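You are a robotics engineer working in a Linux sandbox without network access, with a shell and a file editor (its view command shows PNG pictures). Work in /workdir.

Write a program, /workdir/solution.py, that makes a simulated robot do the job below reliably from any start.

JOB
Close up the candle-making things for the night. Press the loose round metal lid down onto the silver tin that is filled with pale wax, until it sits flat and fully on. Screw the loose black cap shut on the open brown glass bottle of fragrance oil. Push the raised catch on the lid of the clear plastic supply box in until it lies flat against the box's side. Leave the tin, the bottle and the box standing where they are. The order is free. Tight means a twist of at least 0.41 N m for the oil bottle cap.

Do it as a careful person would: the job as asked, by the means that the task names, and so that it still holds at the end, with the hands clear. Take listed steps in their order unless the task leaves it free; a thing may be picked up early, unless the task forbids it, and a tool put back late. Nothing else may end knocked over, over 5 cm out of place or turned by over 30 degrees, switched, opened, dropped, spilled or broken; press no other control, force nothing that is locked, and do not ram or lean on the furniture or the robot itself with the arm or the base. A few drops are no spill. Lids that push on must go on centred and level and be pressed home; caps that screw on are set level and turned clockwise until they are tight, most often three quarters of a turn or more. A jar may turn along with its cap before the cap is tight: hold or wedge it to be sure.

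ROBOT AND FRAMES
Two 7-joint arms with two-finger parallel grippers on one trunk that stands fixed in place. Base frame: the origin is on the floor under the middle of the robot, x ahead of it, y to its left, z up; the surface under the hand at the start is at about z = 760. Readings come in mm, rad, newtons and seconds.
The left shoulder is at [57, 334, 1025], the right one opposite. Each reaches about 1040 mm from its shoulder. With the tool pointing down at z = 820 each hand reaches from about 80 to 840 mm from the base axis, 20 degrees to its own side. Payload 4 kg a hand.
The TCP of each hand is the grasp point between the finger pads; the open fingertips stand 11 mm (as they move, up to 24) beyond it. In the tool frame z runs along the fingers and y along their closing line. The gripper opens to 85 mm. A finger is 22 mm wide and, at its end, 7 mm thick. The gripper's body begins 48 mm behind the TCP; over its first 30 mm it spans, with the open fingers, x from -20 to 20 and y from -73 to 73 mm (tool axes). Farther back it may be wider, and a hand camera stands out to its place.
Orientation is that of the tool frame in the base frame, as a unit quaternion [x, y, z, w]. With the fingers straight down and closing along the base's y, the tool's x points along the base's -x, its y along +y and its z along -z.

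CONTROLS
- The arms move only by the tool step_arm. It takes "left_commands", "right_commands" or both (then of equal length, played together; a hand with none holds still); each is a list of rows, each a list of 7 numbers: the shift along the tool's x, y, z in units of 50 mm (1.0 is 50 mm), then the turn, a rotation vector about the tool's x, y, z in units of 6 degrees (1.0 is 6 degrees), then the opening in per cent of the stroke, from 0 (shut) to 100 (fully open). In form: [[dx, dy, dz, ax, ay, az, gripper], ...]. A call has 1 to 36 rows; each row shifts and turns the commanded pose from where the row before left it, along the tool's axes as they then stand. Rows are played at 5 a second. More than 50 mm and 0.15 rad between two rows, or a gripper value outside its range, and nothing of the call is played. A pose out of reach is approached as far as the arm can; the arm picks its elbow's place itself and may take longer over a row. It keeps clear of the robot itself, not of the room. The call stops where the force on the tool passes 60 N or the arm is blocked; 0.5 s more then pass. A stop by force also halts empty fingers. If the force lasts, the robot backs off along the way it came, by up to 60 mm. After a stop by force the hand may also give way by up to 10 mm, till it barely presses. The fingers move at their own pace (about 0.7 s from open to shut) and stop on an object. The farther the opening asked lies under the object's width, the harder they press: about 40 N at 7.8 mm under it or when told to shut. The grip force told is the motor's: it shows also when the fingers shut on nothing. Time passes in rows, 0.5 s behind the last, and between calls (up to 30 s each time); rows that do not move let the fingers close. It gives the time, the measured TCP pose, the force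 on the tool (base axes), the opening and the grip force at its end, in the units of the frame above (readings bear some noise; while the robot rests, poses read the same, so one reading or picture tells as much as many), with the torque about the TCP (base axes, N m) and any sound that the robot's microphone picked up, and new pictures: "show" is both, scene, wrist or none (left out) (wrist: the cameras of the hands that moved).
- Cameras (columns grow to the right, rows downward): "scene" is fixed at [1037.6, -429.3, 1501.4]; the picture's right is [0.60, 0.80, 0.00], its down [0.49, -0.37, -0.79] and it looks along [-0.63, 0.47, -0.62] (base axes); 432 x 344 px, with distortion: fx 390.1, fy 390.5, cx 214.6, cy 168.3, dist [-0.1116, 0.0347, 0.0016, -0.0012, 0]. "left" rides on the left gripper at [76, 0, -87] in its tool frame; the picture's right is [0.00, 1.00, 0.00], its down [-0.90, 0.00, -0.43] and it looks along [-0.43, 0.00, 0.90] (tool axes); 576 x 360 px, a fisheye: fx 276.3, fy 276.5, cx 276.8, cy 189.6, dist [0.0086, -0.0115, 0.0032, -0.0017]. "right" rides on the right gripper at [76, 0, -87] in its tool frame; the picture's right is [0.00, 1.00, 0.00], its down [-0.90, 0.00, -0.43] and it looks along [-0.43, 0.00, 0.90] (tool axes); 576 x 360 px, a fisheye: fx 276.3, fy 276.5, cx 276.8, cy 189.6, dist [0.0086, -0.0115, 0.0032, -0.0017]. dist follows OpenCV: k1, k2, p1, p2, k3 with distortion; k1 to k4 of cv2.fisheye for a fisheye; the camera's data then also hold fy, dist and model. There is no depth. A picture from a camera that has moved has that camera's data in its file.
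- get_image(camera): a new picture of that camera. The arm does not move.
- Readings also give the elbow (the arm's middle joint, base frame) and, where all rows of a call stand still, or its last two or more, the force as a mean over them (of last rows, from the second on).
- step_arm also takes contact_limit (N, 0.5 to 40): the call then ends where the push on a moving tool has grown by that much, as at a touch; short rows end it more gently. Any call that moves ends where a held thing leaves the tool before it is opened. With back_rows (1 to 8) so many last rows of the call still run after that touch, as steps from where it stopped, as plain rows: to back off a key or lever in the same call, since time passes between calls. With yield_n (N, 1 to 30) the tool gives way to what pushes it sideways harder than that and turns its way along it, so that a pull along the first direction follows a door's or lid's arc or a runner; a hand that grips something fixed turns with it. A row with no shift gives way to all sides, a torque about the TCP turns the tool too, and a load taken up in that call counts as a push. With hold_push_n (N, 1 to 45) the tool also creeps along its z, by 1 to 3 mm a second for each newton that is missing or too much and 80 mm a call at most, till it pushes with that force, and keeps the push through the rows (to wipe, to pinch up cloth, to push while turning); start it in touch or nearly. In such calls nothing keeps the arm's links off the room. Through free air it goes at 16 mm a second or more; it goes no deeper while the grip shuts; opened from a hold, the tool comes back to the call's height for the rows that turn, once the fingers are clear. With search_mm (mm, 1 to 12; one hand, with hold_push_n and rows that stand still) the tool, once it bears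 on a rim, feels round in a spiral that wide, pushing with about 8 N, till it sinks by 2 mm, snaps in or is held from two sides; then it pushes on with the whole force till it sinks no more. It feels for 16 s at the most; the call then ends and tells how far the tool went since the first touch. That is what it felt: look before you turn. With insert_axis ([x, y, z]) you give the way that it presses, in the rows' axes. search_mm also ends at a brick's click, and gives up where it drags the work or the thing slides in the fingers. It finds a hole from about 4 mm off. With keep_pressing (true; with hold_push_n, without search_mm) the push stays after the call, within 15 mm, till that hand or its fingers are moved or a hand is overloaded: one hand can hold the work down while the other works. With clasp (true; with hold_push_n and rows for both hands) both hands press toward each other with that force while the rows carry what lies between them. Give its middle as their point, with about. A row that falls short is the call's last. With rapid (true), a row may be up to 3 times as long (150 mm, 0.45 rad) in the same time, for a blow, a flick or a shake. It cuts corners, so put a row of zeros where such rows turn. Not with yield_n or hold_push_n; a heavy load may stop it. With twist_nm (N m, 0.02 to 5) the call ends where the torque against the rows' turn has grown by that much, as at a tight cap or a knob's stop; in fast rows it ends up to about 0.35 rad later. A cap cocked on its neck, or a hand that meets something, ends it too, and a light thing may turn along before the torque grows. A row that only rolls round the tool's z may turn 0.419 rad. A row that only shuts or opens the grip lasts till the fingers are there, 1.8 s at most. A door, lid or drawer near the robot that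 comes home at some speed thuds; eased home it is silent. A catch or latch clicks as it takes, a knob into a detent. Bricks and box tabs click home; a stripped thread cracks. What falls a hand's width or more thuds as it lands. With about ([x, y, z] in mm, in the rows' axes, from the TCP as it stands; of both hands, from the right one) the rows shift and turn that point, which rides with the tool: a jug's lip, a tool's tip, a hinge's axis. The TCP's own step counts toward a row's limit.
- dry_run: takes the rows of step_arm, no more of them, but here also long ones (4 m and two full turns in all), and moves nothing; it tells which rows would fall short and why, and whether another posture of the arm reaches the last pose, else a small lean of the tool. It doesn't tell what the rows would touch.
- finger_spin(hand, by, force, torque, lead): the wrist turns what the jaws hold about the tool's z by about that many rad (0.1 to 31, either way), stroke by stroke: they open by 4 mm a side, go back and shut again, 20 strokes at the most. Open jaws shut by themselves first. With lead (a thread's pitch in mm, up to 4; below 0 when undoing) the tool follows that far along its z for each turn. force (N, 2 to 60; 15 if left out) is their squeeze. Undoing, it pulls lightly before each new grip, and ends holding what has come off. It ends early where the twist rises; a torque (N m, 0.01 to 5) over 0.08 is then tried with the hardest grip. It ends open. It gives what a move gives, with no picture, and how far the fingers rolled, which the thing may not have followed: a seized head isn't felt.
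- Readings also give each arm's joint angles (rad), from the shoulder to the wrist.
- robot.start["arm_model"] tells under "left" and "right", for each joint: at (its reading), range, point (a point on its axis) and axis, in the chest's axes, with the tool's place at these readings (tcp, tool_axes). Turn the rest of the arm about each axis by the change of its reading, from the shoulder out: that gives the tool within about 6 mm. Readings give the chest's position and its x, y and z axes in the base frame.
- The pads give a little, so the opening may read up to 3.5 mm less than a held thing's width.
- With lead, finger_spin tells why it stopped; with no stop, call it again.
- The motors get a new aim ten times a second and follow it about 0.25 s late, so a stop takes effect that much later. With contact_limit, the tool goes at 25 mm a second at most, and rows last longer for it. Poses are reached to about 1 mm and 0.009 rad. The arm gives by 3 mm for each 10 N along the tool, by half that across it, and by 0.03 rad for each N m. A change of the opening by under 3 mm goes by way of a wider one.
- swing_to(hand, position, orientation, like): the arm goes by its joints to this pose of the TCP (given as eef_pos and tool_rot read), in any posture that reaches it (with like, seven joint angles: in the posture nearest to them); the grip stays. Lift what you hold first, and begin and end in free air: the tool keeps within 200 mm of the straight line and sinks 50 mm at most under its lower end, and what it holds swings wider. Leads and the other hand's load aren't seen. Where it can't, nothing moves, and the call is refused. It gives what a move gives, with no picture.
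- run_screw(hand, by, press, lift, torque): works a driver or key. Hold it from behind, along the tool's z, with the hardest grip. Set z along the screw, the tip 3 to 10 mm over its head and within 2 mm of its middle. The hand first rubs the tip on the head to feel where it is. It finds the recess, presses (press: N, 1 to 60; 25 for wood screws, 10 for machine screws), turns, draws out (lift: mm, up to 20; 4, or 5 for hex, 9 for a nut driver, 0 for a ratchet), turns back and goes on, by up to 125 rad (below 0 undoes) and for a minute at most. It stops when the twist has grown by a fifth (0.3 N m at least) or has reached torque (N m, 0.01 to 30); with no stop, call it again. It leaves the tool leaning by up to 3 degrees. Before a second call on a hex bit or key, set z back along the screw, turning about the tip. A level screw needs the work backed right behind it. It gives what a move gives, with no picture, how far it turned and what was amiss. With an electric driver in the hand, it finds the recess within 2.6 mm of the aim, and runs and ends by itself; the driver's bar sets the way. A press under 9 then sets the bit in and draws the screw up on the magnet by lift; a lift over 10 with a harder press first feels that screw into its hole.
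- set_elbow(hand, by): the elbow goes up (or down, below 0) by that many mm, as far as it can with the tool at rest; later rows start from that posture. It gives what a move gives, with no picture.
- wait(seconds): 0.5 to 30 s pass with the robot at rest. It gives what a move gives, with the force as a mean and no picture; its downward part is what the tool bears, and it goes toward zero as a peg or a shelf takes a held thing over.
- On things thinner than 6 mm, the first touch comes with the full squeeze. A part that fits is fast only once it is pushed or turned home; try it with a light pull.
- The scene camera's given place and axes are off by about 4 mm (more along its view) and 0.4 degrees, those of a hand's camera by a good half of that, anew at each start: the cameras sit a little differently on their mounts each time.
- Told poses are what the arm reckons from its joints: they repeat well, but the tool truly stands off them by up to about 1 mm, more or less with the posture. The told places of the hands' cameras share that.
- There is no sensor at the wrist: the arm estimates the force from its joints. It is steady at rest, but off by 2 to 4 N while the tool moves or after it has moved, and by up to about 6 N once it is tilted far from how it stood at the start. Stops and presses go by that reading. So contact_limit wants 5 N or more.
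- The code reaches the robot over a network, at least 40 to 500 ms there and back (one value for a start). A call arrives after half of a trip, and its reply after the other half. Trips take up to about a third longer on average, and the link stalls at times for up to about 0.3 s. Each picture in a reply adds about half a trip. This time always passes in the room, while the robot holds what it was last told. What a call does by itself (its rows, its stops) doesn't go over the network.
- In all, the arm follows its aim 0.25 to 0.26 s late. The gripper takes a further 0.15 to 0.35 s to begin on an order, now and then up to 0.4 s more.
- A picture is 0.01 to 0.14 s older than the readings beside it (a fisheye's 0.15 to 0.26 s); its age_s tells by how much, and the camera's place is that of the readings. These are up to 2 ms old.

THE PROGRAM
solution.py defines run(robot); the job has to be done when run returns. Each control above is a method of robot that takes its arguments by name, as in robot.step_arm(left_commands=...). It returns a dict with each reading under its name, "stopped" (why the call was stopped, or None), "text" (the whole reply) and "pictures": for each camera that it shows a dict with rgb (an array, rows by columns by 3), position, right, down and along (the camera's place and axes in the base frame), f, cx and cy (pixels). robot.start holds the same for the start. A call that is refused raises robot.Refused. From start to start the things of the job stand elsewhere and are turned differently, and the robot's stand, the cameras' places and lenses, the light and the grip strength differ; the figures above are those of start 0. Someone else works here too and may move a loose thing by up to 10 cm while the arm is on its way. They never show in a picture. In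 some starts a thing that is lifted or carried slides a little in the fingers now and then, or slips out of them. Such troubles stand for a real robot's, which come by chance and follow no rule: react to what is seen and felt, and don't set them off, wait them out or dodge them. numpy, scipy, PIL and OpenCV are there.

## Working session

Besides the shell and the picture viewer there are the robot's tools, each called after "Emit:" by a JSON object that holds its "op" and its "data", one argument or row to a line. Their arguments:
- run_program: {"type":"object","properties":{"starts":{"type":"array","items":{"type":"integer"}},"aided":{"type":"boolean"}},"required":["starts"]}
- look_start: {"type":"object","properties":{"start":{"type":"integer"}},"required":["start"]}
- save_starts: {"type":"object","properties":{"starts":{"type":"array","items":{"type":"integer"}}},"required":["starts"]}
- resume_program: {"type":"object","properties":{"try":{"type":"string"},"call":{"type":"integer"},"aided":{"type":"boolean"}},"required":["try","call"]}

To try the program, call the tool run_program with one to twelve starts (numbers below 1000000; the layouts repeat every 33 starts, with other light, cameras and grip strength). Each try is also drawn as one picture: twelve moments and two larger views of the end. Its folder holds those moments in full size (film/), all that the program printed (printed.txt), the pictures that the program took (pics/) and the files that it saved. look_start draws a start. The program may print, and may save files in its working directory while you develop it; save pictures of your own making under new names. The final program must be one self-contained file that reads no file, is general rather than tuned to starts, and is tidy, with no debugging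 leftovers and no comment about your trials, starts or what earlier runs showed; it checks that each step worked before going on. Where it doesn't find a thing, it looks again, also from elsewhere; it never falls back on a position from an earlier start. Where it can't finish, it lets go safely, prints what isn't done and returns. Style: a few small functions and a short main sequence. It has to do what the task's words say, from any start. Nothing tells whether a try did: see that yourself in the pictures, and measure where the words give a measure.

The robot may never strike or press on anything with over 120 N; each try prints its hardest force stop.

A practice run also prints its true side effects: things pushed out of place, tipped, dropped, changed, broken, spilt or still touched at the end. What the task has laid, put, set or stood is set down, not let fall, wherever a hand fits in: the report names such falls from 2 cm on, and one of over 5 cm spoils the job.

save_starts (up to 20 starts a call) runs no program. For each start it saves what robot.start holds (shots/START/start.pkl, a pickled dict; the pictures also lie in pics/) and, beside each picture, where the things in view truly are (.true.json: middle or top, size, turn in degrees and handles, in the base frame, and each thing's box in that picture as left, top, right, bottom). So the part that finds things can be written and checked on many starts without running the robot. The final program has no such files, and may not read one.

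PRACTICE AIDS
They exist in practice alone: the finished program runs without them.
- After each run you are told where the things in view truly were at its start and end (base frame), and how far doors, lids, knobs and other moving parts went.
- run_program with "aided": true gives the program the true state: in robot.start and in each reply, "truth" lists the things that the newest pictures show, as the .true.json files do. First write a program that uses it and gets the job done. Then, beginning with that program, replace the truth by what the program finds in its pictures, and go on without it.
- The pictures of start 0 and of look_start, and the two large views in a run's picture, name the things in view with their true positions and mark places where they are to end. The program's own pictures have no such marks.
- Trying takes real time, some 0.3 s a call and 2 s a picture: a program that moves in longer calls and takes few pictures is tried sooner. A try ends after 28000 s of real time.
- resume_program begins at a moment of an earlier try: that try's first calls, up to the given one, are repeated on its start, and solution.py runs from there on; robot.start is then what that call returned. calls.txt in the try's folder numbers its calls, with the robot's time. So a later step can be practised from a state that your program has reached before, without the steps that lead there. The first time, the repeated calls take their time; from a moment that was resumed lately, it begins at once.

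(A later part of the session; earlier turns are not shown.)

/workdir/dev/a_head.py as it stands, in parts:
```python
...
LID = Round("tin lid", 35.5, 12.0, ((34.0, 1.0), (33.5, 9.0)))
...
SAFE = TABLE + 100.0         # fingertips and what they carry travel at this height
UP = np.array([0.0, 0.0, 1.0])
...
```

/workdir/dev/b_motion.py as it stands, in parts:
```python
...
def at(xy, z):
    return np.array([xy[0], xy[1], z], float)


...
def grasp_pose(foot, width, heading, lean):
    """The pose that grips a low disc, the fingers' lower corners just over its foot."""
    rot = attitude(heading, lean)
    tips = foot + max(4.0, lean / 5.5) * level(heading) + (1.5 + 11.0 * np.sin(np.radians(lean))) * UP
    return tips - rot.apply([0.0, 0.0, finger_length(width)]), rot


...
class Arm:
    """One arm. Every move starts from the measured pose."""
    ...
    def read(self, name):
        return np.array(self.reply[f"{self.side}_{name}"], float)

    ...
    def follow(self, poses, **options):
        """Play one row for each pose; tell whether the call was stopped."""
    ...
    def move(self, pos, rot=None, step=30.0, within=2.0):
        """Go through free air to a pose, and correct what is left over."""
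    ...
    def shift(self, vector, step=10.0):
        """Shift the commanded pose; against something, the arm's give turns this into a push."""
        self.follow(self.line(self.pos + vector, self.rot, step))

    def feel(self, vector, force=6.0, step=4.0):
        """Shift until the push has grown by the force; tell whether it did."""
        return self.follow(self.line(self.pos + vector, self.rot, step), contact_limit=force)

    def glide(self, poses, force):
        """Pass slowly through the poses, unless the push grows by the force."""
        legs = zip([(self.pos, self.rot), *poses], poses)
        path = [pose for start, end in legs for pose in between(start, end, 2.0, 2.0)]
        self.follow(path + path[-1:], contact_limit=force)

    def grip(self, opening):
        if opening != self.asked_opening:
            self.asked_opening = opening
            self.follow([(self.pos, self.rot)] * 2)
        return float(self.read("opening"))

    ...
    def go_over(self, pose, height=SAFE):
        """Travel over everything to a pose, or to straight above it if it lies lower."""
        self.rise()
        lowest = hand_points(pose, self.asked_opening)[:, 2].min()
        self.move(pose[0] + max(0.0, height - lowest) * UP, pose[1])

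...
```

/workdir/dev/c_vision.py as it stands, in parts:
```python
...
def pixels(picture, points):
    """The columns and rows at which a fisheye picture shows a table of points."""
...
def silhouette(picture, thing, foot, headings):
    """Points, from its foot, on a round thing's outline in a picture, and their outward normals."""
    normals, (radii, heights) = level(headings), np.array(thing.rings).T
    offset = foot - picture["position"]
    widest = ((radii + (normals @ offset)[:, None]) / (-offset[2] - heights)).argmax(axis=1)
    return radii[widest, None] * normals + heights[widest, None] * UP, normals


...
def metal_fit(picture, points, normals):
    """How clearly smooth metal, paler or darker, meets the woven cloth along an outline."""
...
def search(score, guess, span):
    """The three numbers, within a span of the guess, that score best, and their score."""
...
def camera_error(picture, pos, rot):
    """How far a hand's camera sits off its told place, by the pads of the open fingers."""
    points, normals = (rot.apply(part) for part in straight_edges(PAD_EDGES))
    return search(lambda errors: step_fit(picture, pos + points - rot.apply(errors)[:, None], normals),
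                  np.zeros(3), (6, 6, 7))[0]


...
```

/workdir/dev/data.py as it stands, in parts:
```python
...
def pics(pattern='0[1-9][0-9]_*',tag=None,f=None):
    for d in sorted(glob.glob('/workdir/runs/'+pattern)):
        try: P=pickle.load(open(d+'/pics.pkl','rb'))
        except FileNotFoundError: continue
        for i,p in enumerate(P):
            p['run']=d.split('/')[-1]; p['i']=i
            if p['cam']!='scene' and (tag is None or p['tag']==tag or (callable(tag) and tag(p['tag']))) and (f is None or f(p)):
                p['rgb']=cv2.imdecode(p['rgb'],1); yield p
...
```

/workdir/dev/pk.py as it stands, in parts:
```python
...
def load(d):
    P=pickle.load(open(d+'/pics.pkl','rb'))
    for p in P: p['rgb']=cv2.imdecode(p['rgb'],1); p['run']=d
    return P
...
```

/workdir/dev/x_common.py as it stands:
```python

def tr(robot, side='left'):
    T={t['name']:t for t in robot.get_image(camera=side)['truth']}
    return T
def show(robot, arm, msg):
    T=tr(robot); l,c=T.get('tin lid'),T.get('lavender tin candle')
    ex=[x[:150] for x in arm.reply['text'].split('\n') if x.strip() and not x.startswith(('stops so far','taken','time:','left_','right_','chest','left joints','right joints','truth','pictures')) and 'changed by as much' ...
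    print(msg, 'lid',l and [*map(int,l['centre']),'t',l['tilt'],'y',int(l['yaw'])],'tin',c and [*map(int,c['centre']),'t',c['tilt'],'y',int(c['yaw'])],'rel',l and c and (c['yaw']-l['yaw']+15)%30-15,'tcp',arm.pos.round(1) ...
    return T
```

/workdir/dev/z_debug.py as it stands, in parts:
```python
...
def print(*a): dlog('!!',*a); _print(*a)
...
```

```bash
cd /workdir; cat > dev/tw.py <<'E'
import pickle, numpy as np, sys, re, glob
from scipy.spatial.transform import Rotation as R
for run in sorted(glob.glob(f'runs/{sys.argv[1]}_start*'),key=lambda s:int(s.split('start')[1])):
    P=pickle.load(open(run+'/pics.pkl','rb'))
    a=[p for p in P if 'side' in p['tag']]
    if not a: continue
    t0=a[-1]['truth']; t1=P[-1]['truth']
    a1=[p for p in P if p['tag']=='log' and p['n']>a[-1]['n']]
    if not a1: continue
    t1=a1[0]['truth']
    c,b='oil bottle cap','fragrance oil bottle'
    w=lambda x:(x+180)%360-180
    db=w(t1[b]['yaw']-t0[b]['yaw']); dc=w(t1[c]['yaw']-t0[c]['yaw'])
    L=open(run+'/log.txt').read()
    S=[eval(re.search(r'\] (\[[^\]]*\])',l[l.index(' F '):]).group(1)) for l in L.split('\n') if 'stroke' in l]
    f=re.findall(r' f ([\d.]+)',L)[-1]
    print(run[9:],re.search(r'hold by (.*)',L).group(1),'f',f,'bottle',db,'cap rel',360-(dc-db),'n',len(S),S[-3:] if len(S[-2])<4 else S[-2:])
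E
python3 dev/tw.py 028
```

```text
start3 left -50 100 16 45 f 32.6 bottle -15.0 cap rel 358.0 n 9 [[-0.09, -0.02, 0.28, 0.32, 0.45, 0.44], [0.22, 0.2, 0.51, 0.68, 0.67]]
start4 left -50 90 32 45 f 42.3 bottle -11.0 cap rel 362.0 n 9 [[0.02, 0.04, 0.36, 0.48, 0.35, 0.3], [0.74, 0.68, 0.54]]
start5 right 50 -65 16 45 f 34.1 bottle -17.0 cap rel 356.0 n 9 [[-0.01, 0.12, 0.36, 0.48, 0.26, 0.26], [0.76, 0.36, 0.61, 0.77]]
start6 left -50 100 16 45 f 39.5 bottle 0.0 cap rel 361.0 n 9 [[-0.06, -0.06, 0.17, 0.41, 0.5], [0.71, 0.93]]
start7 right 25 -60 40 20 f 38.6 bottle -4.0 cap rel 357.0 n 19 [[-0.02, 0.15], [0.47, 0.49, 0.62], [0.71]]
start8 right 50 -65 16 45 f 33.6 bottle -15.0 cap rel 359.0 n 9 [[-0.04, 0.01, 0.34, 0.49, 0.46, 0.32], [0.51, 0.69, 0.65]]
start10 right 50 -35 40 30 f 43.0 bottle -10.0 cap rel 361.0 n 14 [[0.62, 0.45, 0.42, 0.37, 0.94], [0.7]]
start11 left -50 95 24 45 f 34.2 bottle 0.0 cap rel 360.0 n 9 [[-0.1, -0.03, 0.25, 0.42, 0.5, 0.22], [0.79, 0.74]]
start13 left -50 100 16 45 f 30.6 bottle -1.0 cap rel 359.0 n 9 [[-0.12, 0.01, 0.28, 0.37, 0.49, 0.64], [0.4, 0.47, 0.58, 0.71]]
start14 left -40 75 40 30 f 36.2 bottle -23.0 cap rel 360.0 n 14 [[0.6, 0.3, 0.16, 0.58, 0.69], [0.75]]
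start16 left -50 65 40 30 f 38.1 bottle 0.0 cap rel 359.0 n 12 [[-0.15, -0.13, -0.04], [-0.01, -0.02, 0.0], [0.13, 0.42, 0.64, 0.74]]
start32 right 50 -45 24 45 f 36.4 bottle 1.0 cap rel 360.0 n 9 [[-0.0, 0.13, 0.39, 0.58, 0.64, 0.28], [0.78, 0.58, 0.51]]
```

```bash
cd /workdir; cat > dev/x9.py <<'E'
def run(robot):
    arm=Arm(robot,'left'); arm.asked_opening=0.0
    z=arm.rot.apply([0,0,1]); h0=np.degrees(np.arctan2(z[1],z[0]))
    arm.shift(50*UP); arm.grip(85.0)
    for foot,w,jaw in (([717.,33.,795.5],71,85.),([588.,-75.,828.],24,50.)):
        for k in range(2):
            pos,rot=grasp_pose(np.array(foot),w,h0+15,16)
            arm.grip(jaw)
            arm.go_over((pos,rot),SAFE+30); arm.move(pos,rot,step=10,within=1.0)
            print(arm.grip(0.0))
            axis=at(foot,0.0)
            turns = [Rotation.from_euler("z", -5*k, degrees=True) for k in range(1, 8)]
            arm.follow([(axis + turn.apply(arm.pos - axis), turn * arm.rot) for turn in turns])
            arm.grip(jaw); arm.shift(70*UP)
E
cat dev/a_head.py dev/b_motion.py dev/x_common.py dev/x9.py > solution.py
```

```text
(no output)
```

Emit:
{"op": "resume_program", "data": {
  "try": "028_start3",
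  "call": 78,
  "aided": true
}}

```text
start 3: the program ran to its end; ended at 204 s after 28 calls; force stops 0; side effects: none; picture: runs/031_start3/film.png
truly, at the start (base frame, mm): lavender tin candle middle [712.0, 35.0, 782.0], turned 123.0 degrees; fragrance oil bottle middle [588.0, -75.0, 800.0], turned -108.0 degrees; supply box catch middle [598.0, -220.0, 813.0], turned to 80.0 degrees (shut 0.0, open 80.0); dye bottle cap middle [639.0, -289.0, 805.0], turned -176.0 degrees; dye bottle middle [638.0, -272.0, 805.0], turned -176.0 degrees; tin lid middle [580.0, 200.0, 766.0], turned -90.0 degrees; supply box lid middle [669.0, -220.0, 829.0], turned to -0.0 degrees (shut 0.0, open 115.0); dye bottle cap middle [630.0, -294.0, 774.0], turned 3.0 degrees; dye bottle cap middle [637.0, -217.0, 805.0], turned -178.0 degrees; dye bottle middle [629.0, -277.0, 774.0], turned 3.0 degrees; long tealight wick middle [672.0, -260.0, 810.0], turned -90.0 degrees; oil bottle cap middle [580.0, 30.0, 766.0], turned -90.0 degrees; dye bottle cap middle [657.0, -298.0, 774.0], turned 2.0 degrees; dye bottle middle [637.0, -200.0, 805.0], turned -178.0 degrees; long tealight wick middle [700.0, -282.0, 810.0], turned -90.0 degrees; dye bottle middle [657.0, -281.0, 774.0], turned 2.0 degrees
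truly, at the end (base frame, mm): lavender tin candle middle [718.0, 34.0, 782.0], turned 38.0 degrees; fragrance oil bottle middle [589.0, -74.0, 800.0], turned -178.0 degrees; supply box catch middle [598.0, -220.0, 813.0], turned to 80.0 degrees (shut 0.0, open 80.0); long tealight wick middle [638.0, -148.0, 810.0], turned -90.0 degrees; dye bottle middle [637.0, -155.0, 774.0], turned 172.0 degrees; dye bottle middle [637.0, -200.0, 805.0], turned -178.0 degrees; dye bottle middle [679.0, -181.0, 805.0], turned 12.0 degrees; dye bottle cap middle [634.0, -172.0, 774.0], turned 172.0 degrees; oil bottle cap middle [580.0, 30.0, 766.0], turned -90.0 degrees; dye bottle cap middle [637.0, -217.0, 805.0], turned -178.0 degrees; beeswax lump middle [675.0, -151.0, 774.0], turned -90.0 degrees; supply box lid middle [669.0, -220.0, 829.0], turned to -0.0 degrees (shut 0.0, open 115.0); dye bottle cap middle [682.0, -198.0, 805.0], turned 12.0 degrees; dye bottle middle [627.0, -216.0, 774.0], turned -178.0 degrees; tin lid middle [718.0, 34.0, 802.0], turned -174.0 degrees; dye bottle middle [709.0, -199.0, 805.0], turned 0.0 degrees
truly, parts that move: supply box catch turns from 0 (shut) to 80 (open) degrees: 80 at the start, 80 to 80 on the way, 80 at the end; supply box lid turns from 0 (shut) to 115 (open) degrees: -0 at the start, -0 to -0 on the way, -0 at the end
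70.8
70.0
20.9
20.9
```

```bash
cd /workdir; cat dev/lib.py | head -40; cat dev/pk.py; cat > dev/h1.py <<'E'
import sys,pickle,glob,numpy as np,cv2
src=open('dev/a_head.py').read()+open('dev/b_motion.py').read()+''.join(l for l in open('dev/c_vision.py') if not l.rstrip().endswith('#D'))
exec(src)
tiles=[]
for run in ['028_start3','028_start14','028_start32','028_start10','028_start13','028_start4']:
    P=pickle.load(open(f'runs/{run}/pics.pkl','rb'))
    errs=[]
    for p in P:
        if p['cam']=='left' and p['opening']>80 and p['n']<24:
            q=dict(p); q['rgb']=cv2.imdecode(p['rgb'],1); errs.append(camera_error(q,np.array(p['tcp']),Rotation.from_quat(p['rot'])))
    p=[p for p in P if 'candle held' in p['tag']][0]
    q=dict(p); q['rgb']=cv2.imdecode(p['rgb'],1); rot=Rotation.from_quat(p['rot']); q['position']=q['position']+rot.apply(np.median(errs,0))
    foot=np.array(p['truth']['tin lid']['centre'])-6*UP
    im=cv2.resize(q['rgb'][...,::-1],None,fx=2,fy=2,interpolation=cv2.INTER_CUBIC).copy()
    pts,n=silhouette(q,LID,foot,np.arange(0,360,15.))
    for x,y in pixels(q,foot+pts).T: cv2.circle(im,(int(2*x+.5),int(2*y+.5)),1,(0,0,255),-1)
    c=pixels(q,foot[None])[:,0]*2
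    x0,y0=int(c[0])-230,min(int(c[1])-230,720-460); tiles.append(im[y0:y0+460,x0:x0+460])
    z=rot.apply([0,0,1]); h=np.degrees(np.arctan2(z[1],z[0])); arcs=h+np.r_[-70:71,110:251]
    out=[]
    for dz in range(-14,7,2):
        g=foot+dz*UP; pts,n=silhouette(q,LID,g,arcs)
        f,s=search(lambda F:metal_fit(q,F[:,None]+pts,n),g,(6,5,0)); out.append(f'{dz}:{s:.2f}({f[0]-foot[0]:.1f},{f[1]-foot[1]:.1f})')
    print(run,' '.join(out))
cv2.imwrite('dev/v.png',np.vstack([np.hstack(tiles[:3]),np.hstack(tiles[3:])]))
E
python3 dev/h1.py
```

```text
import numpy as np, cv2, pickle
from scipy.spatial.transform import Rotation as Rot
TABLE=760.
def frame(yaw=0., lean=0., flip=False):
    """tool down, camera behind; yaw = heading the camera looks to; lean = fingers swing toward the heading"""
    R=Rot.from_euler('z',yaw,degrees=True)*Rot.from_euler('y',-lean,degrees=True)*Rot.from_quat([0,1,0,0])
    return R*Rot.from_euler('z',180,degrees=True) if flip else R
class Bot:
    def __init__(s,robot):
        s.r=robot; s.last=robot.start; s.grip={h:(100. if robot.start[h+'_opening']>83 else 0.) for h in('left','right')}; s.pics=[]
        s.aim={h:s.pose(h) for h in s.grip}
    def pose(s,h): return np.array(s.last[h+'_eef_pos'],float),Rot.from_quat(s.last[h+'_tool_rot'])
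    def rows(s,h,p1,R1=None,grip=None,step=40.,turn=0.12,n=None):
        p0,R0=s.aim[h]
        if R1 is None: R1=R0
        if grip is not None: s.grip[h]=grip
        p1=np.array(p1,float)
        rv=(R0.inv()*R1).as_rotvec()
        n=n or max(1,int(np.ceil(max(np.linalg.norm(p1-p0)/step,np.linalg.norm(rv)/turn))))
        out=[]
        for i in range(n):
            Ri=R0*Rot.from_rotvec(rv*i/n)
            out.append([*(Ri.inv().apply((p1-p0)/n)/50),*(np.degrees(rv/n)/6),s.grip[h]])
        s.aim[h]=(p1,R1)
        return [[float(v) for v in r] for r in out]
    def step(s,h,rows,**kw):
        while rows:
            k=dict(kw)
            if len(rows)>36: k.pop('show',None)
            s.last=s.r.step_arm(**{h+'_commands':rows[:36]},**k); rows=rows[36:]
            s.notes()
            if s.last['stopped'] or 'out of reach' in s.last['text'] or 'hold_push_n' in kw:
                s.aim[h]=s.pose(h); break
        return s.last
    def notes(s):
        for l in s.last['text'].split('\n'):
            if not l.startswith(('time:','left_','right_','chest','left joints','right joints')): print('   >>',l)
    def rep(s,h,tag=''):
        r=s.last; q,Q=s.pose(h); p,R=s.aim[h]
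        print(tag,h[0],np.round(q,1),'err',np.round(q-p,1),np.round(np.degrees((Q*R.inv()).as_rotvec()),1),'F',r[h+'_ft_force'],'T',r[h+'_torque'],'op',r[h+'_opening'],r[h+'_grasp_force'],'t',r['time'])
import pickle,glob,sys,cv2,numpy as np
sys.path.insert(0,'/workdir/dev')
from show import tile
def load(d):
    P=pickle.load(open(d+'/pics.pkl','rb'))
    for p in P: p['rgb']=cv2.imdecode(p['rgb'],1); p['run']=d
    return P
def sheet(ims,labels,n=3,out='dev/v.png',scale=1.):
    o=[]
    for im,l in zip(ims,labels):
        im=np.ascontiguousarray(im[...,::-1]) if im.ndim==3 else cv2.cvtColor(im,cv2.COLOR_GRAY2BGR)
        if scale!=1: im=cv2.resize(im,None,fx=scale,fy=scale,interpolation=cv2.INTER_AREA if scale<1 else cv2.INTER_CUBIC)
        cv2.putText(im,l,(3,14),0,0.45,(0,0,255),1); o.append(im)
    cv2.imwrite(out,tile(o,min(n,len(o))))
if __name__=='__main__':
    P=load('runs/'+sys.argv[1])
    if len(sys.argv)==2:
        for i,p in enumerate(P): print(i,p['n'],p['cam'],p['tag'])
    else:
        idx=[int(i) for i in sys.argv[2].split(',')]
        sheet([P[i]['rgb'] for i in idx],[f"{i} {P[i]['tag']}" for i in idx],int(sys.argv[3]) if len(sys.argv)>3 else 3)
028_start3 -14:0.54(0.0,-2.1) -12:0.59(-0.2,-1.9) -10:0.59(0.6,-1.7) -8:0.54(-2.8,1.5) -6:0.56(-0.5,-1.2) -4:0.52(-0.7,-0.7) -2:0.60(-0.5,-0.4) 0:0.55(-0.1,-0.7) 2:0.41(1.2,0.6) 4:0.37(-1.0,0.0) 6:0.37(3.0,-2.9)
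028_start14 -14:0.52(-4.5,0.0) -12:0.52(-4.1,-0.4) -10:0.49(-0.1,0.5) -8:0.53(-4.8,0.1) -6:0.50(-3.9,-0.1) -4:0.45(-2.1,0.1) -2:0.51(-0.2,-0.1) 0:0.50(0.1,-0.4) 2:0.38(1.0,-0.5) 4:0.34(-0.1,0.0) 6:0.34(0.0,-0.4)
028_start32 -14:0.51(-2.1,-1.8) -12:0.50(-1.6,-1.4) -10:0.48(-2.0,-1.4) -8:0.47(-2.9,-1.6) -6:0.49(-2.0,-2.0) -4:0.43(-2.4,-1.6) -2:0.49(-1.5,-0.9) 0:0.42(-1.1,-1.0) 2:0.35(-1.9,-1.1) 4:0.37(-1.5,-0.9) 6:0.34(-2.0,-0.5)
028_start10 -14:0.50(-0.9,1.9) -12:0.50(-2.4,1.8) -10:0.51(-1.9,1.4) -8:0.56(1.9,2.1) -6:0.58(2.0,1.4) -4:0.55(1.5,1.2) -2:0.52(1.4,2.0) 0:0.60(0.5,2.0) 2:0.54(0.4,1.9) 4:0.37(-0.7,1.6) 6:0.33(-1.0,2.0)
028_start13 -14:0.55(-1.5,-0.5) -12:0.54(-0.6,0.2) -10:0.54(-0.8,0.5) -8:0.57(-4.5,2.1) -6:0.57(-0.8,0.0) -4:0.54(-1.0,0.9) -2:0.63(-0.5,1.7) 0:0.54(-0.1,1.1) 2:0.37(0.0,2.0) 4:0.38(-0.5,1.6) 6:0.33(2.9,3.6)
028_start4 -14:0.53(-1.8,-0.6) -12:0.54(-5.0,1.4) -10:0.55(-0.2,0.9) -8:0.54(-5.0,1.9) -6:0.55(-1.0,0.5) -4:0.55(-0.8,0.5) -2:0.59(-0.6,1.8) 0:0.55(-0.4,1.4) 2:0.42(0.2,1.2) 4:0.35(-1.2,1.2) 6:0.37(-1.4,1.8)
```

View /workdir/dev/v.png

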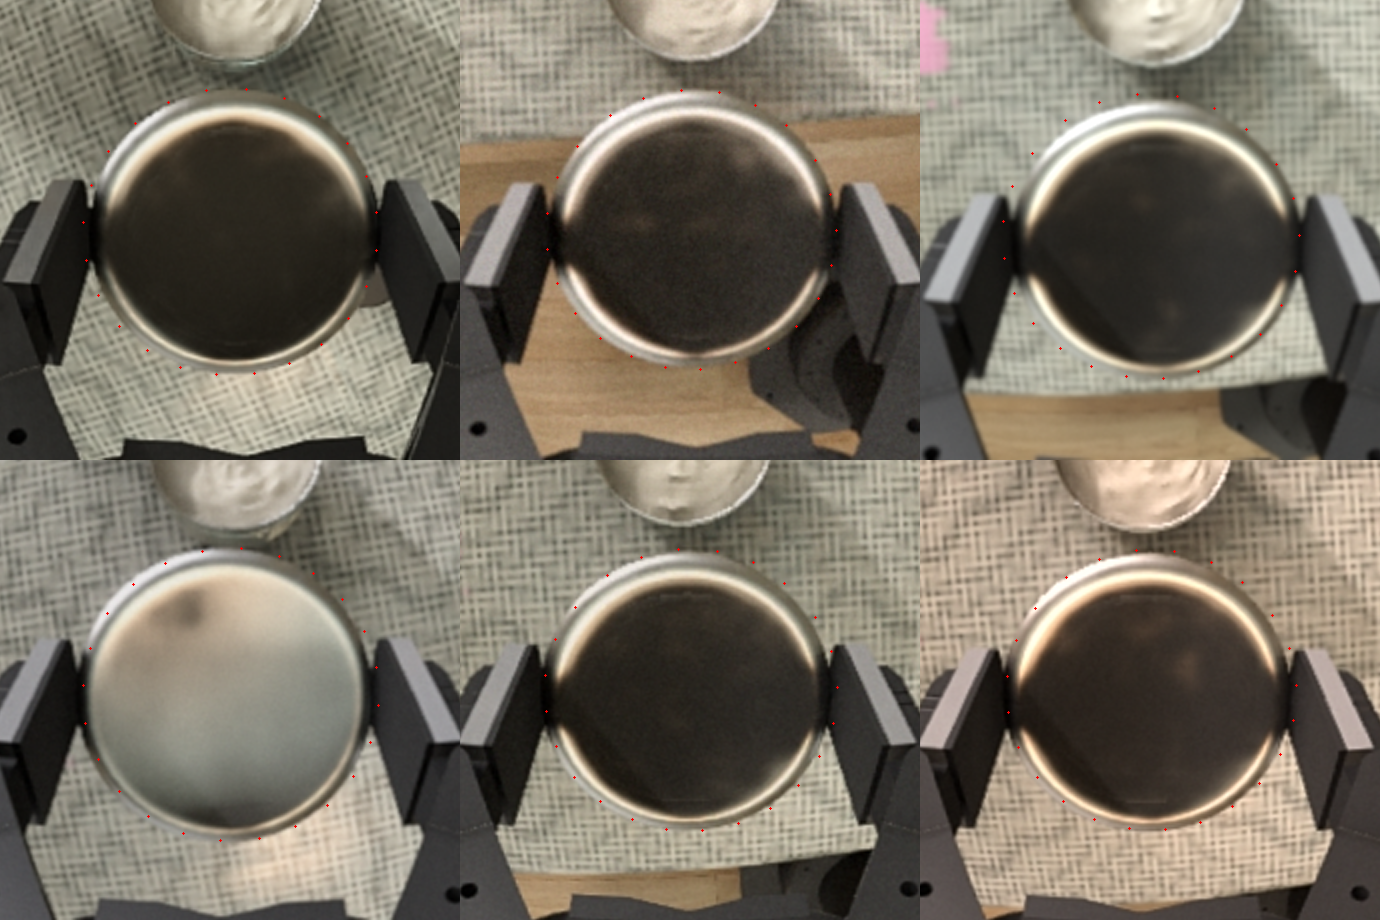

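```bash
cd /workdir; cat > dev/x10.py <<'E'
def run(robot):
    arm=Arm(robot,'left'); arm.asked_opening=0.0
    T=show(robot,arm,'start')
    c=np.array(T['tin lid']['centre']); z=arm.rot.apply([0,0,1]); h=np.degrees(np.arctan2(z[1],z[0]))
    def about(axis,deg,dz=0):
        r=Rotation.from_rotvec(axis*deg,degrees=True); return c+r.apply(arm.pos-c)+dz*UP, r*arm.rot
    y=arm.rot.apply([0,1,0])
    p=about(y,5); sgn=1 if p[1].apply([0,0,1])[2]<z[2] else -1   # sgn: less lean
    sgn*=SIDE
    for k in range(2):
        arm.glide([about(y,8*sgn,-2)],15.0); show(robot,arm,'counter')
        arm.feel(-10*UP,10.0,1.5); T=show(robot,arm,'press')
        if T['tin lid']['centre'][2]<804: break
    arm.grip(85.0); show(robot,arm,'open'); arm.shift(60*UP)
E
(cat dev/a_head.py dev/b_motion.py dev/x_common.py dev/x10.py; echo "SIDE=1") > solution.py
```

```text
(no output)
```

Emit:
{"op": "resume_program", "data": {
  "try": "028_start16",
  "call": 30,
  "aided": true
}}

```text
start 16: the program ran to its end; ended at 71 s after 8 calls; force stops 0; side effects: none; picture: runs/032_start16/film.png
truly, at the start (base frame, mm): lavender tin candle middle [688.0, 236.0, 782.0], turned -177.0 degrees; fragrance oil bottle middle [834.0, -122.0, 800.0], turned 16.0 degrees; supply box catch middle [698.0, -270.0, 813.0], turned to 80.0 degrees (shut 0.0, open 80.0); tin lid middle [680.0, 150.0, 766.0], turned -90.0 degrees; oil bottle cap middle [680.0, -20.0, 766.0], turned -90.0 degrees; long tealight wick middle [738.0, -198.0, 810.0], turned -90.0 degrees; dye bottle middle [737.0, -250.0, 805.0], turned -178.0 degrees; dye bottle cap middle [737.0, -267.0, 805.0], turned -178.0 degrees; dye bottle cap middle [734.0, -222.0, 774.0], turned 172.0 degrees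; dye bottle middle [727.0, -266.0, 774.0], turned -178.0 degrees; dye bottle middle [737.0, -205.0, 774.0], turned 172.0 degrees; supply box lid middle [769.0, -270.0, 829.0], turned to -0.0 degrees (shut 0.0, open 115.0); dye bottle middle [738.0, -322.0, 805.0], turned -176.0 degrees; dye bottle cap middle [727.0, -283.0, 774.0], turned -178.0 degrees; dye bottle cap middle [739.0, -339.0, 805.0], turned -176.0 degrees; dye bottle middle [779.0, -231.0, 805.0], turned 12.0 degrees
truly, at the end (base frame, mm): lavender tin candle middle [692.0, 235.0, 782.0], turned -176.0 degrees; fragrance oil bottle middle [834.0, -122.0, 800.0], turned 16.0 degrees; supply box catch middle [698.0, -270.0, 813.0], turned to 80.0 degrees (shut 0.0, open 80.0); tin lid middle [692.0, 235.0, 802.0], turned -142.0 degrees; tabbed wick middle [895.0, 162.0, 790.0], turned -90.0 degrees; fluted tart mould middle [915.0, 220.0, 770.0], turned -90.0 degrees; fluted tart mould middle [915.0, 300.0, 770.0], turned -90.0 degrees; tabbed wick middle [886.0, 96.0, 790.0], turned -90.0 degrees; tabbed wick middle [922.0, 121.0, 790.0], turned -90.0 degrees; tabbed wick middle [932.0, 143.0, 790.0], turned -90.0 degrees; oil bottle cap middle [680.0, -20.0, 766.0], turned -90.0 degrees; wick centring bar middle [975.0, 90.0, 761.0], turned -85.0 degrees; dye bottle middle [738.0, -322.0, 805.0], turned -176.0 degrees; dye bottle cap middle [739.0, -339.0, 805.0], turned -176.0 degrees; dye bottle cap middle [737.0, -267.0, 805.0], turned -178.0 degrees; dye bottle middle [737.0, -250.0, 805.0], turned -178.0 degrees
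truly, parts that move: supply box catch turns from 0 (shut) to 80 (open) degrees: 80 at the start, 80 to 80 on the way, 80 at the end; supply box lid turns from 0 (shut) to 115 (open) degrees: -0 at the start, -0 to -0 on the way, -0 at the end
start lid [692, 235, 808, 't', 7, 'y', -140] tin [692, 234, 782, 't', 0, 'y', -176] rel -6.0 tcp [691.1 234.6 820.7] F [-2.0, -1.0, 1.0] []
counter lid [691, 236, 808, 't', 6, 'y', -141] tin [692, 235, 783, 't', 1, 'y', -176] rel -5.0 tcp [692.6 235.4 821.4] F [-1.0, -0.0, 4.0] []
press lid [692, 235, 801, 't', 1, 'y', -142] tin [692, 235, 782, 't', 0, 'y', -176] rel -4.0 tcp [693.8 234.6 814.2] F [-2.0, -3.0, 9.0] []
open lid [692, 235, 802, 't', 0, 'y', -142] tin [692, 235, 782, 't', 0, 'y', -176] rel -4.0 tcp [693.8 234.7 813.7] F [-1.0, -1.0, -1.0] []
```

```bash
cd /workdir; (cat dev/a_head.py dev/b_motion.py dev/x_common.py dev/x10.py; echo "SIDE=-1") > solution.py
```

```text
(no output)
```

Emit:
{"op": "resume_program", "data": {
  "try": "028_start7",
  "call": 36,
  "aided": true
}}

```text
start 7: the program ran to its end; ended at 108 s after 12 calls; force stops 0; side effects: none; picture: runs/033_start7/film.png
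truly, at the start (base frame, mm): lavender tin candle middle [783.0, 149.0, 782.0], turned -172.0 degrees; fragrance oil bottle middle [782.0, 15.0, 800.0], turned -152.0 degrees; supply box catch middle [698.0, -220.0, 813.0], turned to 80.0 degrees (shut 0.0, open 80.0); dye bottle cap middle [737.0, -217.0, 805.0], turned -178.0 degrees; dye bottle middle [737.0, -200.0, 805.0], turned -178.0 degrees; dye bottle middle [738.0, -272.0, 805.0], turned -176.0 degrees; dye bottle cap middle [739.0, -289.0, 805.0], turned -176.0 degrees; supply box lid middle [769.0, -220.0, 829.0], turned to -0.0 degrees (shut 0.0, open 115.0); long tealight wick middle [738.0, -148.0, 810.0], turned -90.0 degrees; dye bottle middle [727.0, -216.0, 774.0], turned -178.0 degrees; dye bottle cap middle [727.0, -233.0, 774.0], turned -178.0 degrees; dye bottle middle [729.0, -277.0, 774.0], turned 3.0 degrees; dye bottle cap middle [730.0, -294.0, 774.0], turned 3.0 degrees; dye bottle cap middle [734.0, -172.0, 774.0], turned 172.0 degrees; lift-out tray middle [770.0, -220.0, 804.0], turned -90.0 degrees; dye bottle middle [737.0, -155.0, 774.0], turned 172.0 degrees
truly, at the end (base frame, mm): lavender tin candle middle [780.0, 150.0, 782.0], turned -173.0 degrees; fragrance oil bottle middle [782.0, 15.0, 800.0], turned -152.0 degrees; supply box catch middle [698.0, -220.0, 813.0], turned to 80.0 degrees (shut 0.0, open 80.0); tin lid middle [782.0, 149.0, 807.0], turned -87.0 degrees; tabbed wick middle [886.0, 146.0, 790.0], turned -90.0 degrees; tabbed wick middle [895.0, 212.0, 790.0], turned -90.0 degrees; tabbed wick middle [922.0, 171.0, 790.0], turned -90.0 degrees; oil bottle cap middle [680.0, 30.0, 766.0], turned -90.0 degrees; tabbed wick middle [932.0, 193.0, 790.0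], turned -90.0 degrees; fluted tart mould middle [915.0, 270.0, 770.0], turned -90.0 degrees; wick centring bar middle [975.0, 140.0, 761.0], turned -85.0 degrees; wick centring bar middle [1005.0, 140.0, 761.0], turned -94.0 degrees; fluted tart mould middle [915.0, 350.0, 770.0], turned -90.0 degrees; long tealight wick middle [738.0, -148.0, 810.0], turned -90.0 degrees; dye bottle middle [737.0, -155.0, 774.0], turned 172.0 degrees; beeswax lump middle [775.0, -151.0, 774.0], turned -90.0 degrees
truly, parts that move: supply box catch turns from 0 (shut) to 80 (open) degrees: 80 at the start, 80 to 80 on the way, 80 at the end; supply box lid turns from 0 (shut) to 115 (open) degrees: -0 at the start, -0 to -0 on the way, -0 at the end
start lid [780, 149, 807, 't', 11, 'y', -87] tin [779, 150, 782, 't', 0, 'y', -172] rel 5.0 tcp [778.9 149.5 824.2] F [-2.0, 0.0, 1.0] []
counter lid [780, 149, 809, 't', 3, 'y', -87] tin [779, 149, 782, 't', 0, 'y', -172] rel 5.0 tcp [776.1 149.9 825.6] F [-4.0, 0.0, 5.0] []
press lid [781, 149, 806, 't', 12, 'y', -87] tin [779, 150, 782, 't', 0, 'y', -172] rel 5.0 tcp [777.4 149.3 822.1] F [-4.0, -0.0, 10.0] []
counter lid [781, 149, 806, 't', 12, 'y', -87] tin [779, 150, 782, 't', 0, 'y', -172] rel 5.0 tcp [776.1 149.6 820.9] F [-6.0, 0.0, 13.0] []
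press lid [782, 149, 806, 't', 13, 'y', -87] tin [780, 149, 782, 't', 0, 'y', -172] rel 5.0 tcp [777.  149.3 819.5] F [-8.0, -0.0, 20.0] []
open lid [782, 149, 807, 't', 13, 'y', -87] tin [780, 150, 782, 't', 0, 'y', -173] rel 4.0 tcp [776.8 149.8 819.9] F [-4.0, -1.0, -3.0] []
```

```bash
cd /workdir; (cat dev/a_head.py dev/b_motion.py dev/x_common.py dev/x10.py; echo "SIDE=1") > solution.py
```

```text
(no output)
```

Emit:
{"op": "resume_program", "data": {
  "try": "028_start3",
  "call": 43,
  "aided": true
}}

```text
start 3: the program ran to its end; ended at 103 s after 12 calls; force stops 0; side effects: none; picture: runs/034_start3/film.png
truly, at the start (base frame, mm): lavender tin candle middle [712.0, 35.0, 782.0], turned 123.0 degrees; fragrance oil bottle middle [588.0, -75.0, 800.0], turned -108.0 degrees; supply box catch middle [598.0, -220.0, 813.0], turned to 80.0 degrees (shut 0.0, open 80.0); dye bottle cap middle [639.0, -289.0, 805.0], turned -176.0 degrees; dye bottle middle [638.0, -272.0, 805.0], turned -176.0 degrees; tin lid middle [580.0, 200.0, 766.0], turned -90.0 degrees; supply box lid middle [669.0, -220.0, 829.0], turned to -0.0 degrees (shut 0.0, open 115.0); dye bottle cap middle [630.0, -294.0, 774.0], turned 3.0 degrees; dye bottle cap middle [637.0, -217.0, 805.0], turned -178.0 degrees; dye bottle middle [629.0, -277.0, 774.0], turned 3.0 degrees; long tealight wick middle [672.0, -260.0, 810.0], turned -90.0 degrees; oil bottle cap middle [580.0, 30.0, 766.0], turned -90.0 degrees; dye bottle cap middle [657.0, -298.0, 774.0], turned 2.0 degrees; dye bottle middle [637.0, -200.0, 805.0], turned -178.0 degrees; long tealight wick middle [700.0, -282.0, 810.0], turned -90.0 degrees; dye bottle middle [657.0, -281.0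, 774.0], turned 2.0 degrees
truly, at the end (base frame, mm): lavender tin candle middle [715.0, 33.0, 782.0], turned 127.0 degrees; fragrance oil bottle middle [588.0, -75.0, 800.0], turned -108.0 degrees; supply box catch middle [598.0, -220.0, 813.0], turned to 80.0 degrees (shut 0.0, open 80.0); tin lid middle [714.0, 34.0, 806.0], turned -110.0 degrees; tabbed wick middle [786.0, 146.0, 790.0], turned -90.0 degrees; oil bottle cap middle [580.0, 30.0, 766.0], turned -90.0 degrees; tabbed wick middle [822.0, 171.0, 790.0], turned -90.0 degrees; long tealight wick middle [638.0, -148.0, 810.0], turned -90.0 degrees; beeswax lump middle [675.0, -151.0, 774.0], turned -90.0 degrees; dye bottle middle [679.0, -181.0, 805.0], turned 12.0 degrees; tabbed wick middle [795.0, 212.0, 790.0], turned -90.0 degrees; dye bottle middle [637.0, -155.0, 774.0], turned 172.0 degrees; tabbed wick middle [832.0, 193.0, 790.0], turned -90.0 degrees; wick centring bar middle [875.0, 140.0, 761.0], turned -85.0 degrees; dye bottle middle [709.0, -199.0, 805.0], turned 0.0 degrees; dye bottle cap middle [682.0, -198.0, 805.0], turned 12.0 degrees
truly, parts that move: supply box catch turns from 0 (shut) to 80 (open) degrees: 80 at the start, 80 to 80 on the way, 80 at the end; supply box lid turns from 0 (shut) to 115 (open) degrees: -0 at the start, -0 to -0 on the way, -0 at the end
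start lid [713, 35, 807, 't', 13, 'y', -110] tin [715, 33, 782, 't', 0, 'y', 125] rel -5.0 tcp [708.9  36.  827.1] F [-1.0, -2.0, 2.0] []
counter lid [713, 35, 808, 't', 11, 'y', -110] tin [715, 34, 782, 't', 0, 'y', 125] rel -5.0 tcp [711.2  34.7 827.5] F [-1.0, 0.0, 4.0] []
press lid [713, 34, 807, 't', 13, 'y', -110] tin [715, 33, 782, 't', 0, 'y', 125] rel -5.0 tcp [711.7  34.4 826.6] F [-1.0, -2.0, 3.0] []
counter lid [714, 34, 806, 't', 11, 'y', -110] tin [715, 33, 782, 't', 0, 'y', 126] rel -4.0 tcp [713.7  32.9 828. ] F [0.0, -2.0, 2.0] []
press lid [714, 34, 806, 't', 11, 'y', -110] tin [715, 33, 782, 't', 0, 'y', 127] rel -3.0 tcp [713.9  33.1 827. ] F [-0.0, -1.0, 2.0] []
open lid [714, 34, 806, 't', 11, 'y', -110] tin [715, 33, 782, 't', 0, 'y', 127] rel -3.0 tcp [713.9  33.1 826.9] F [0.0, -1.0, 1.0] []
```

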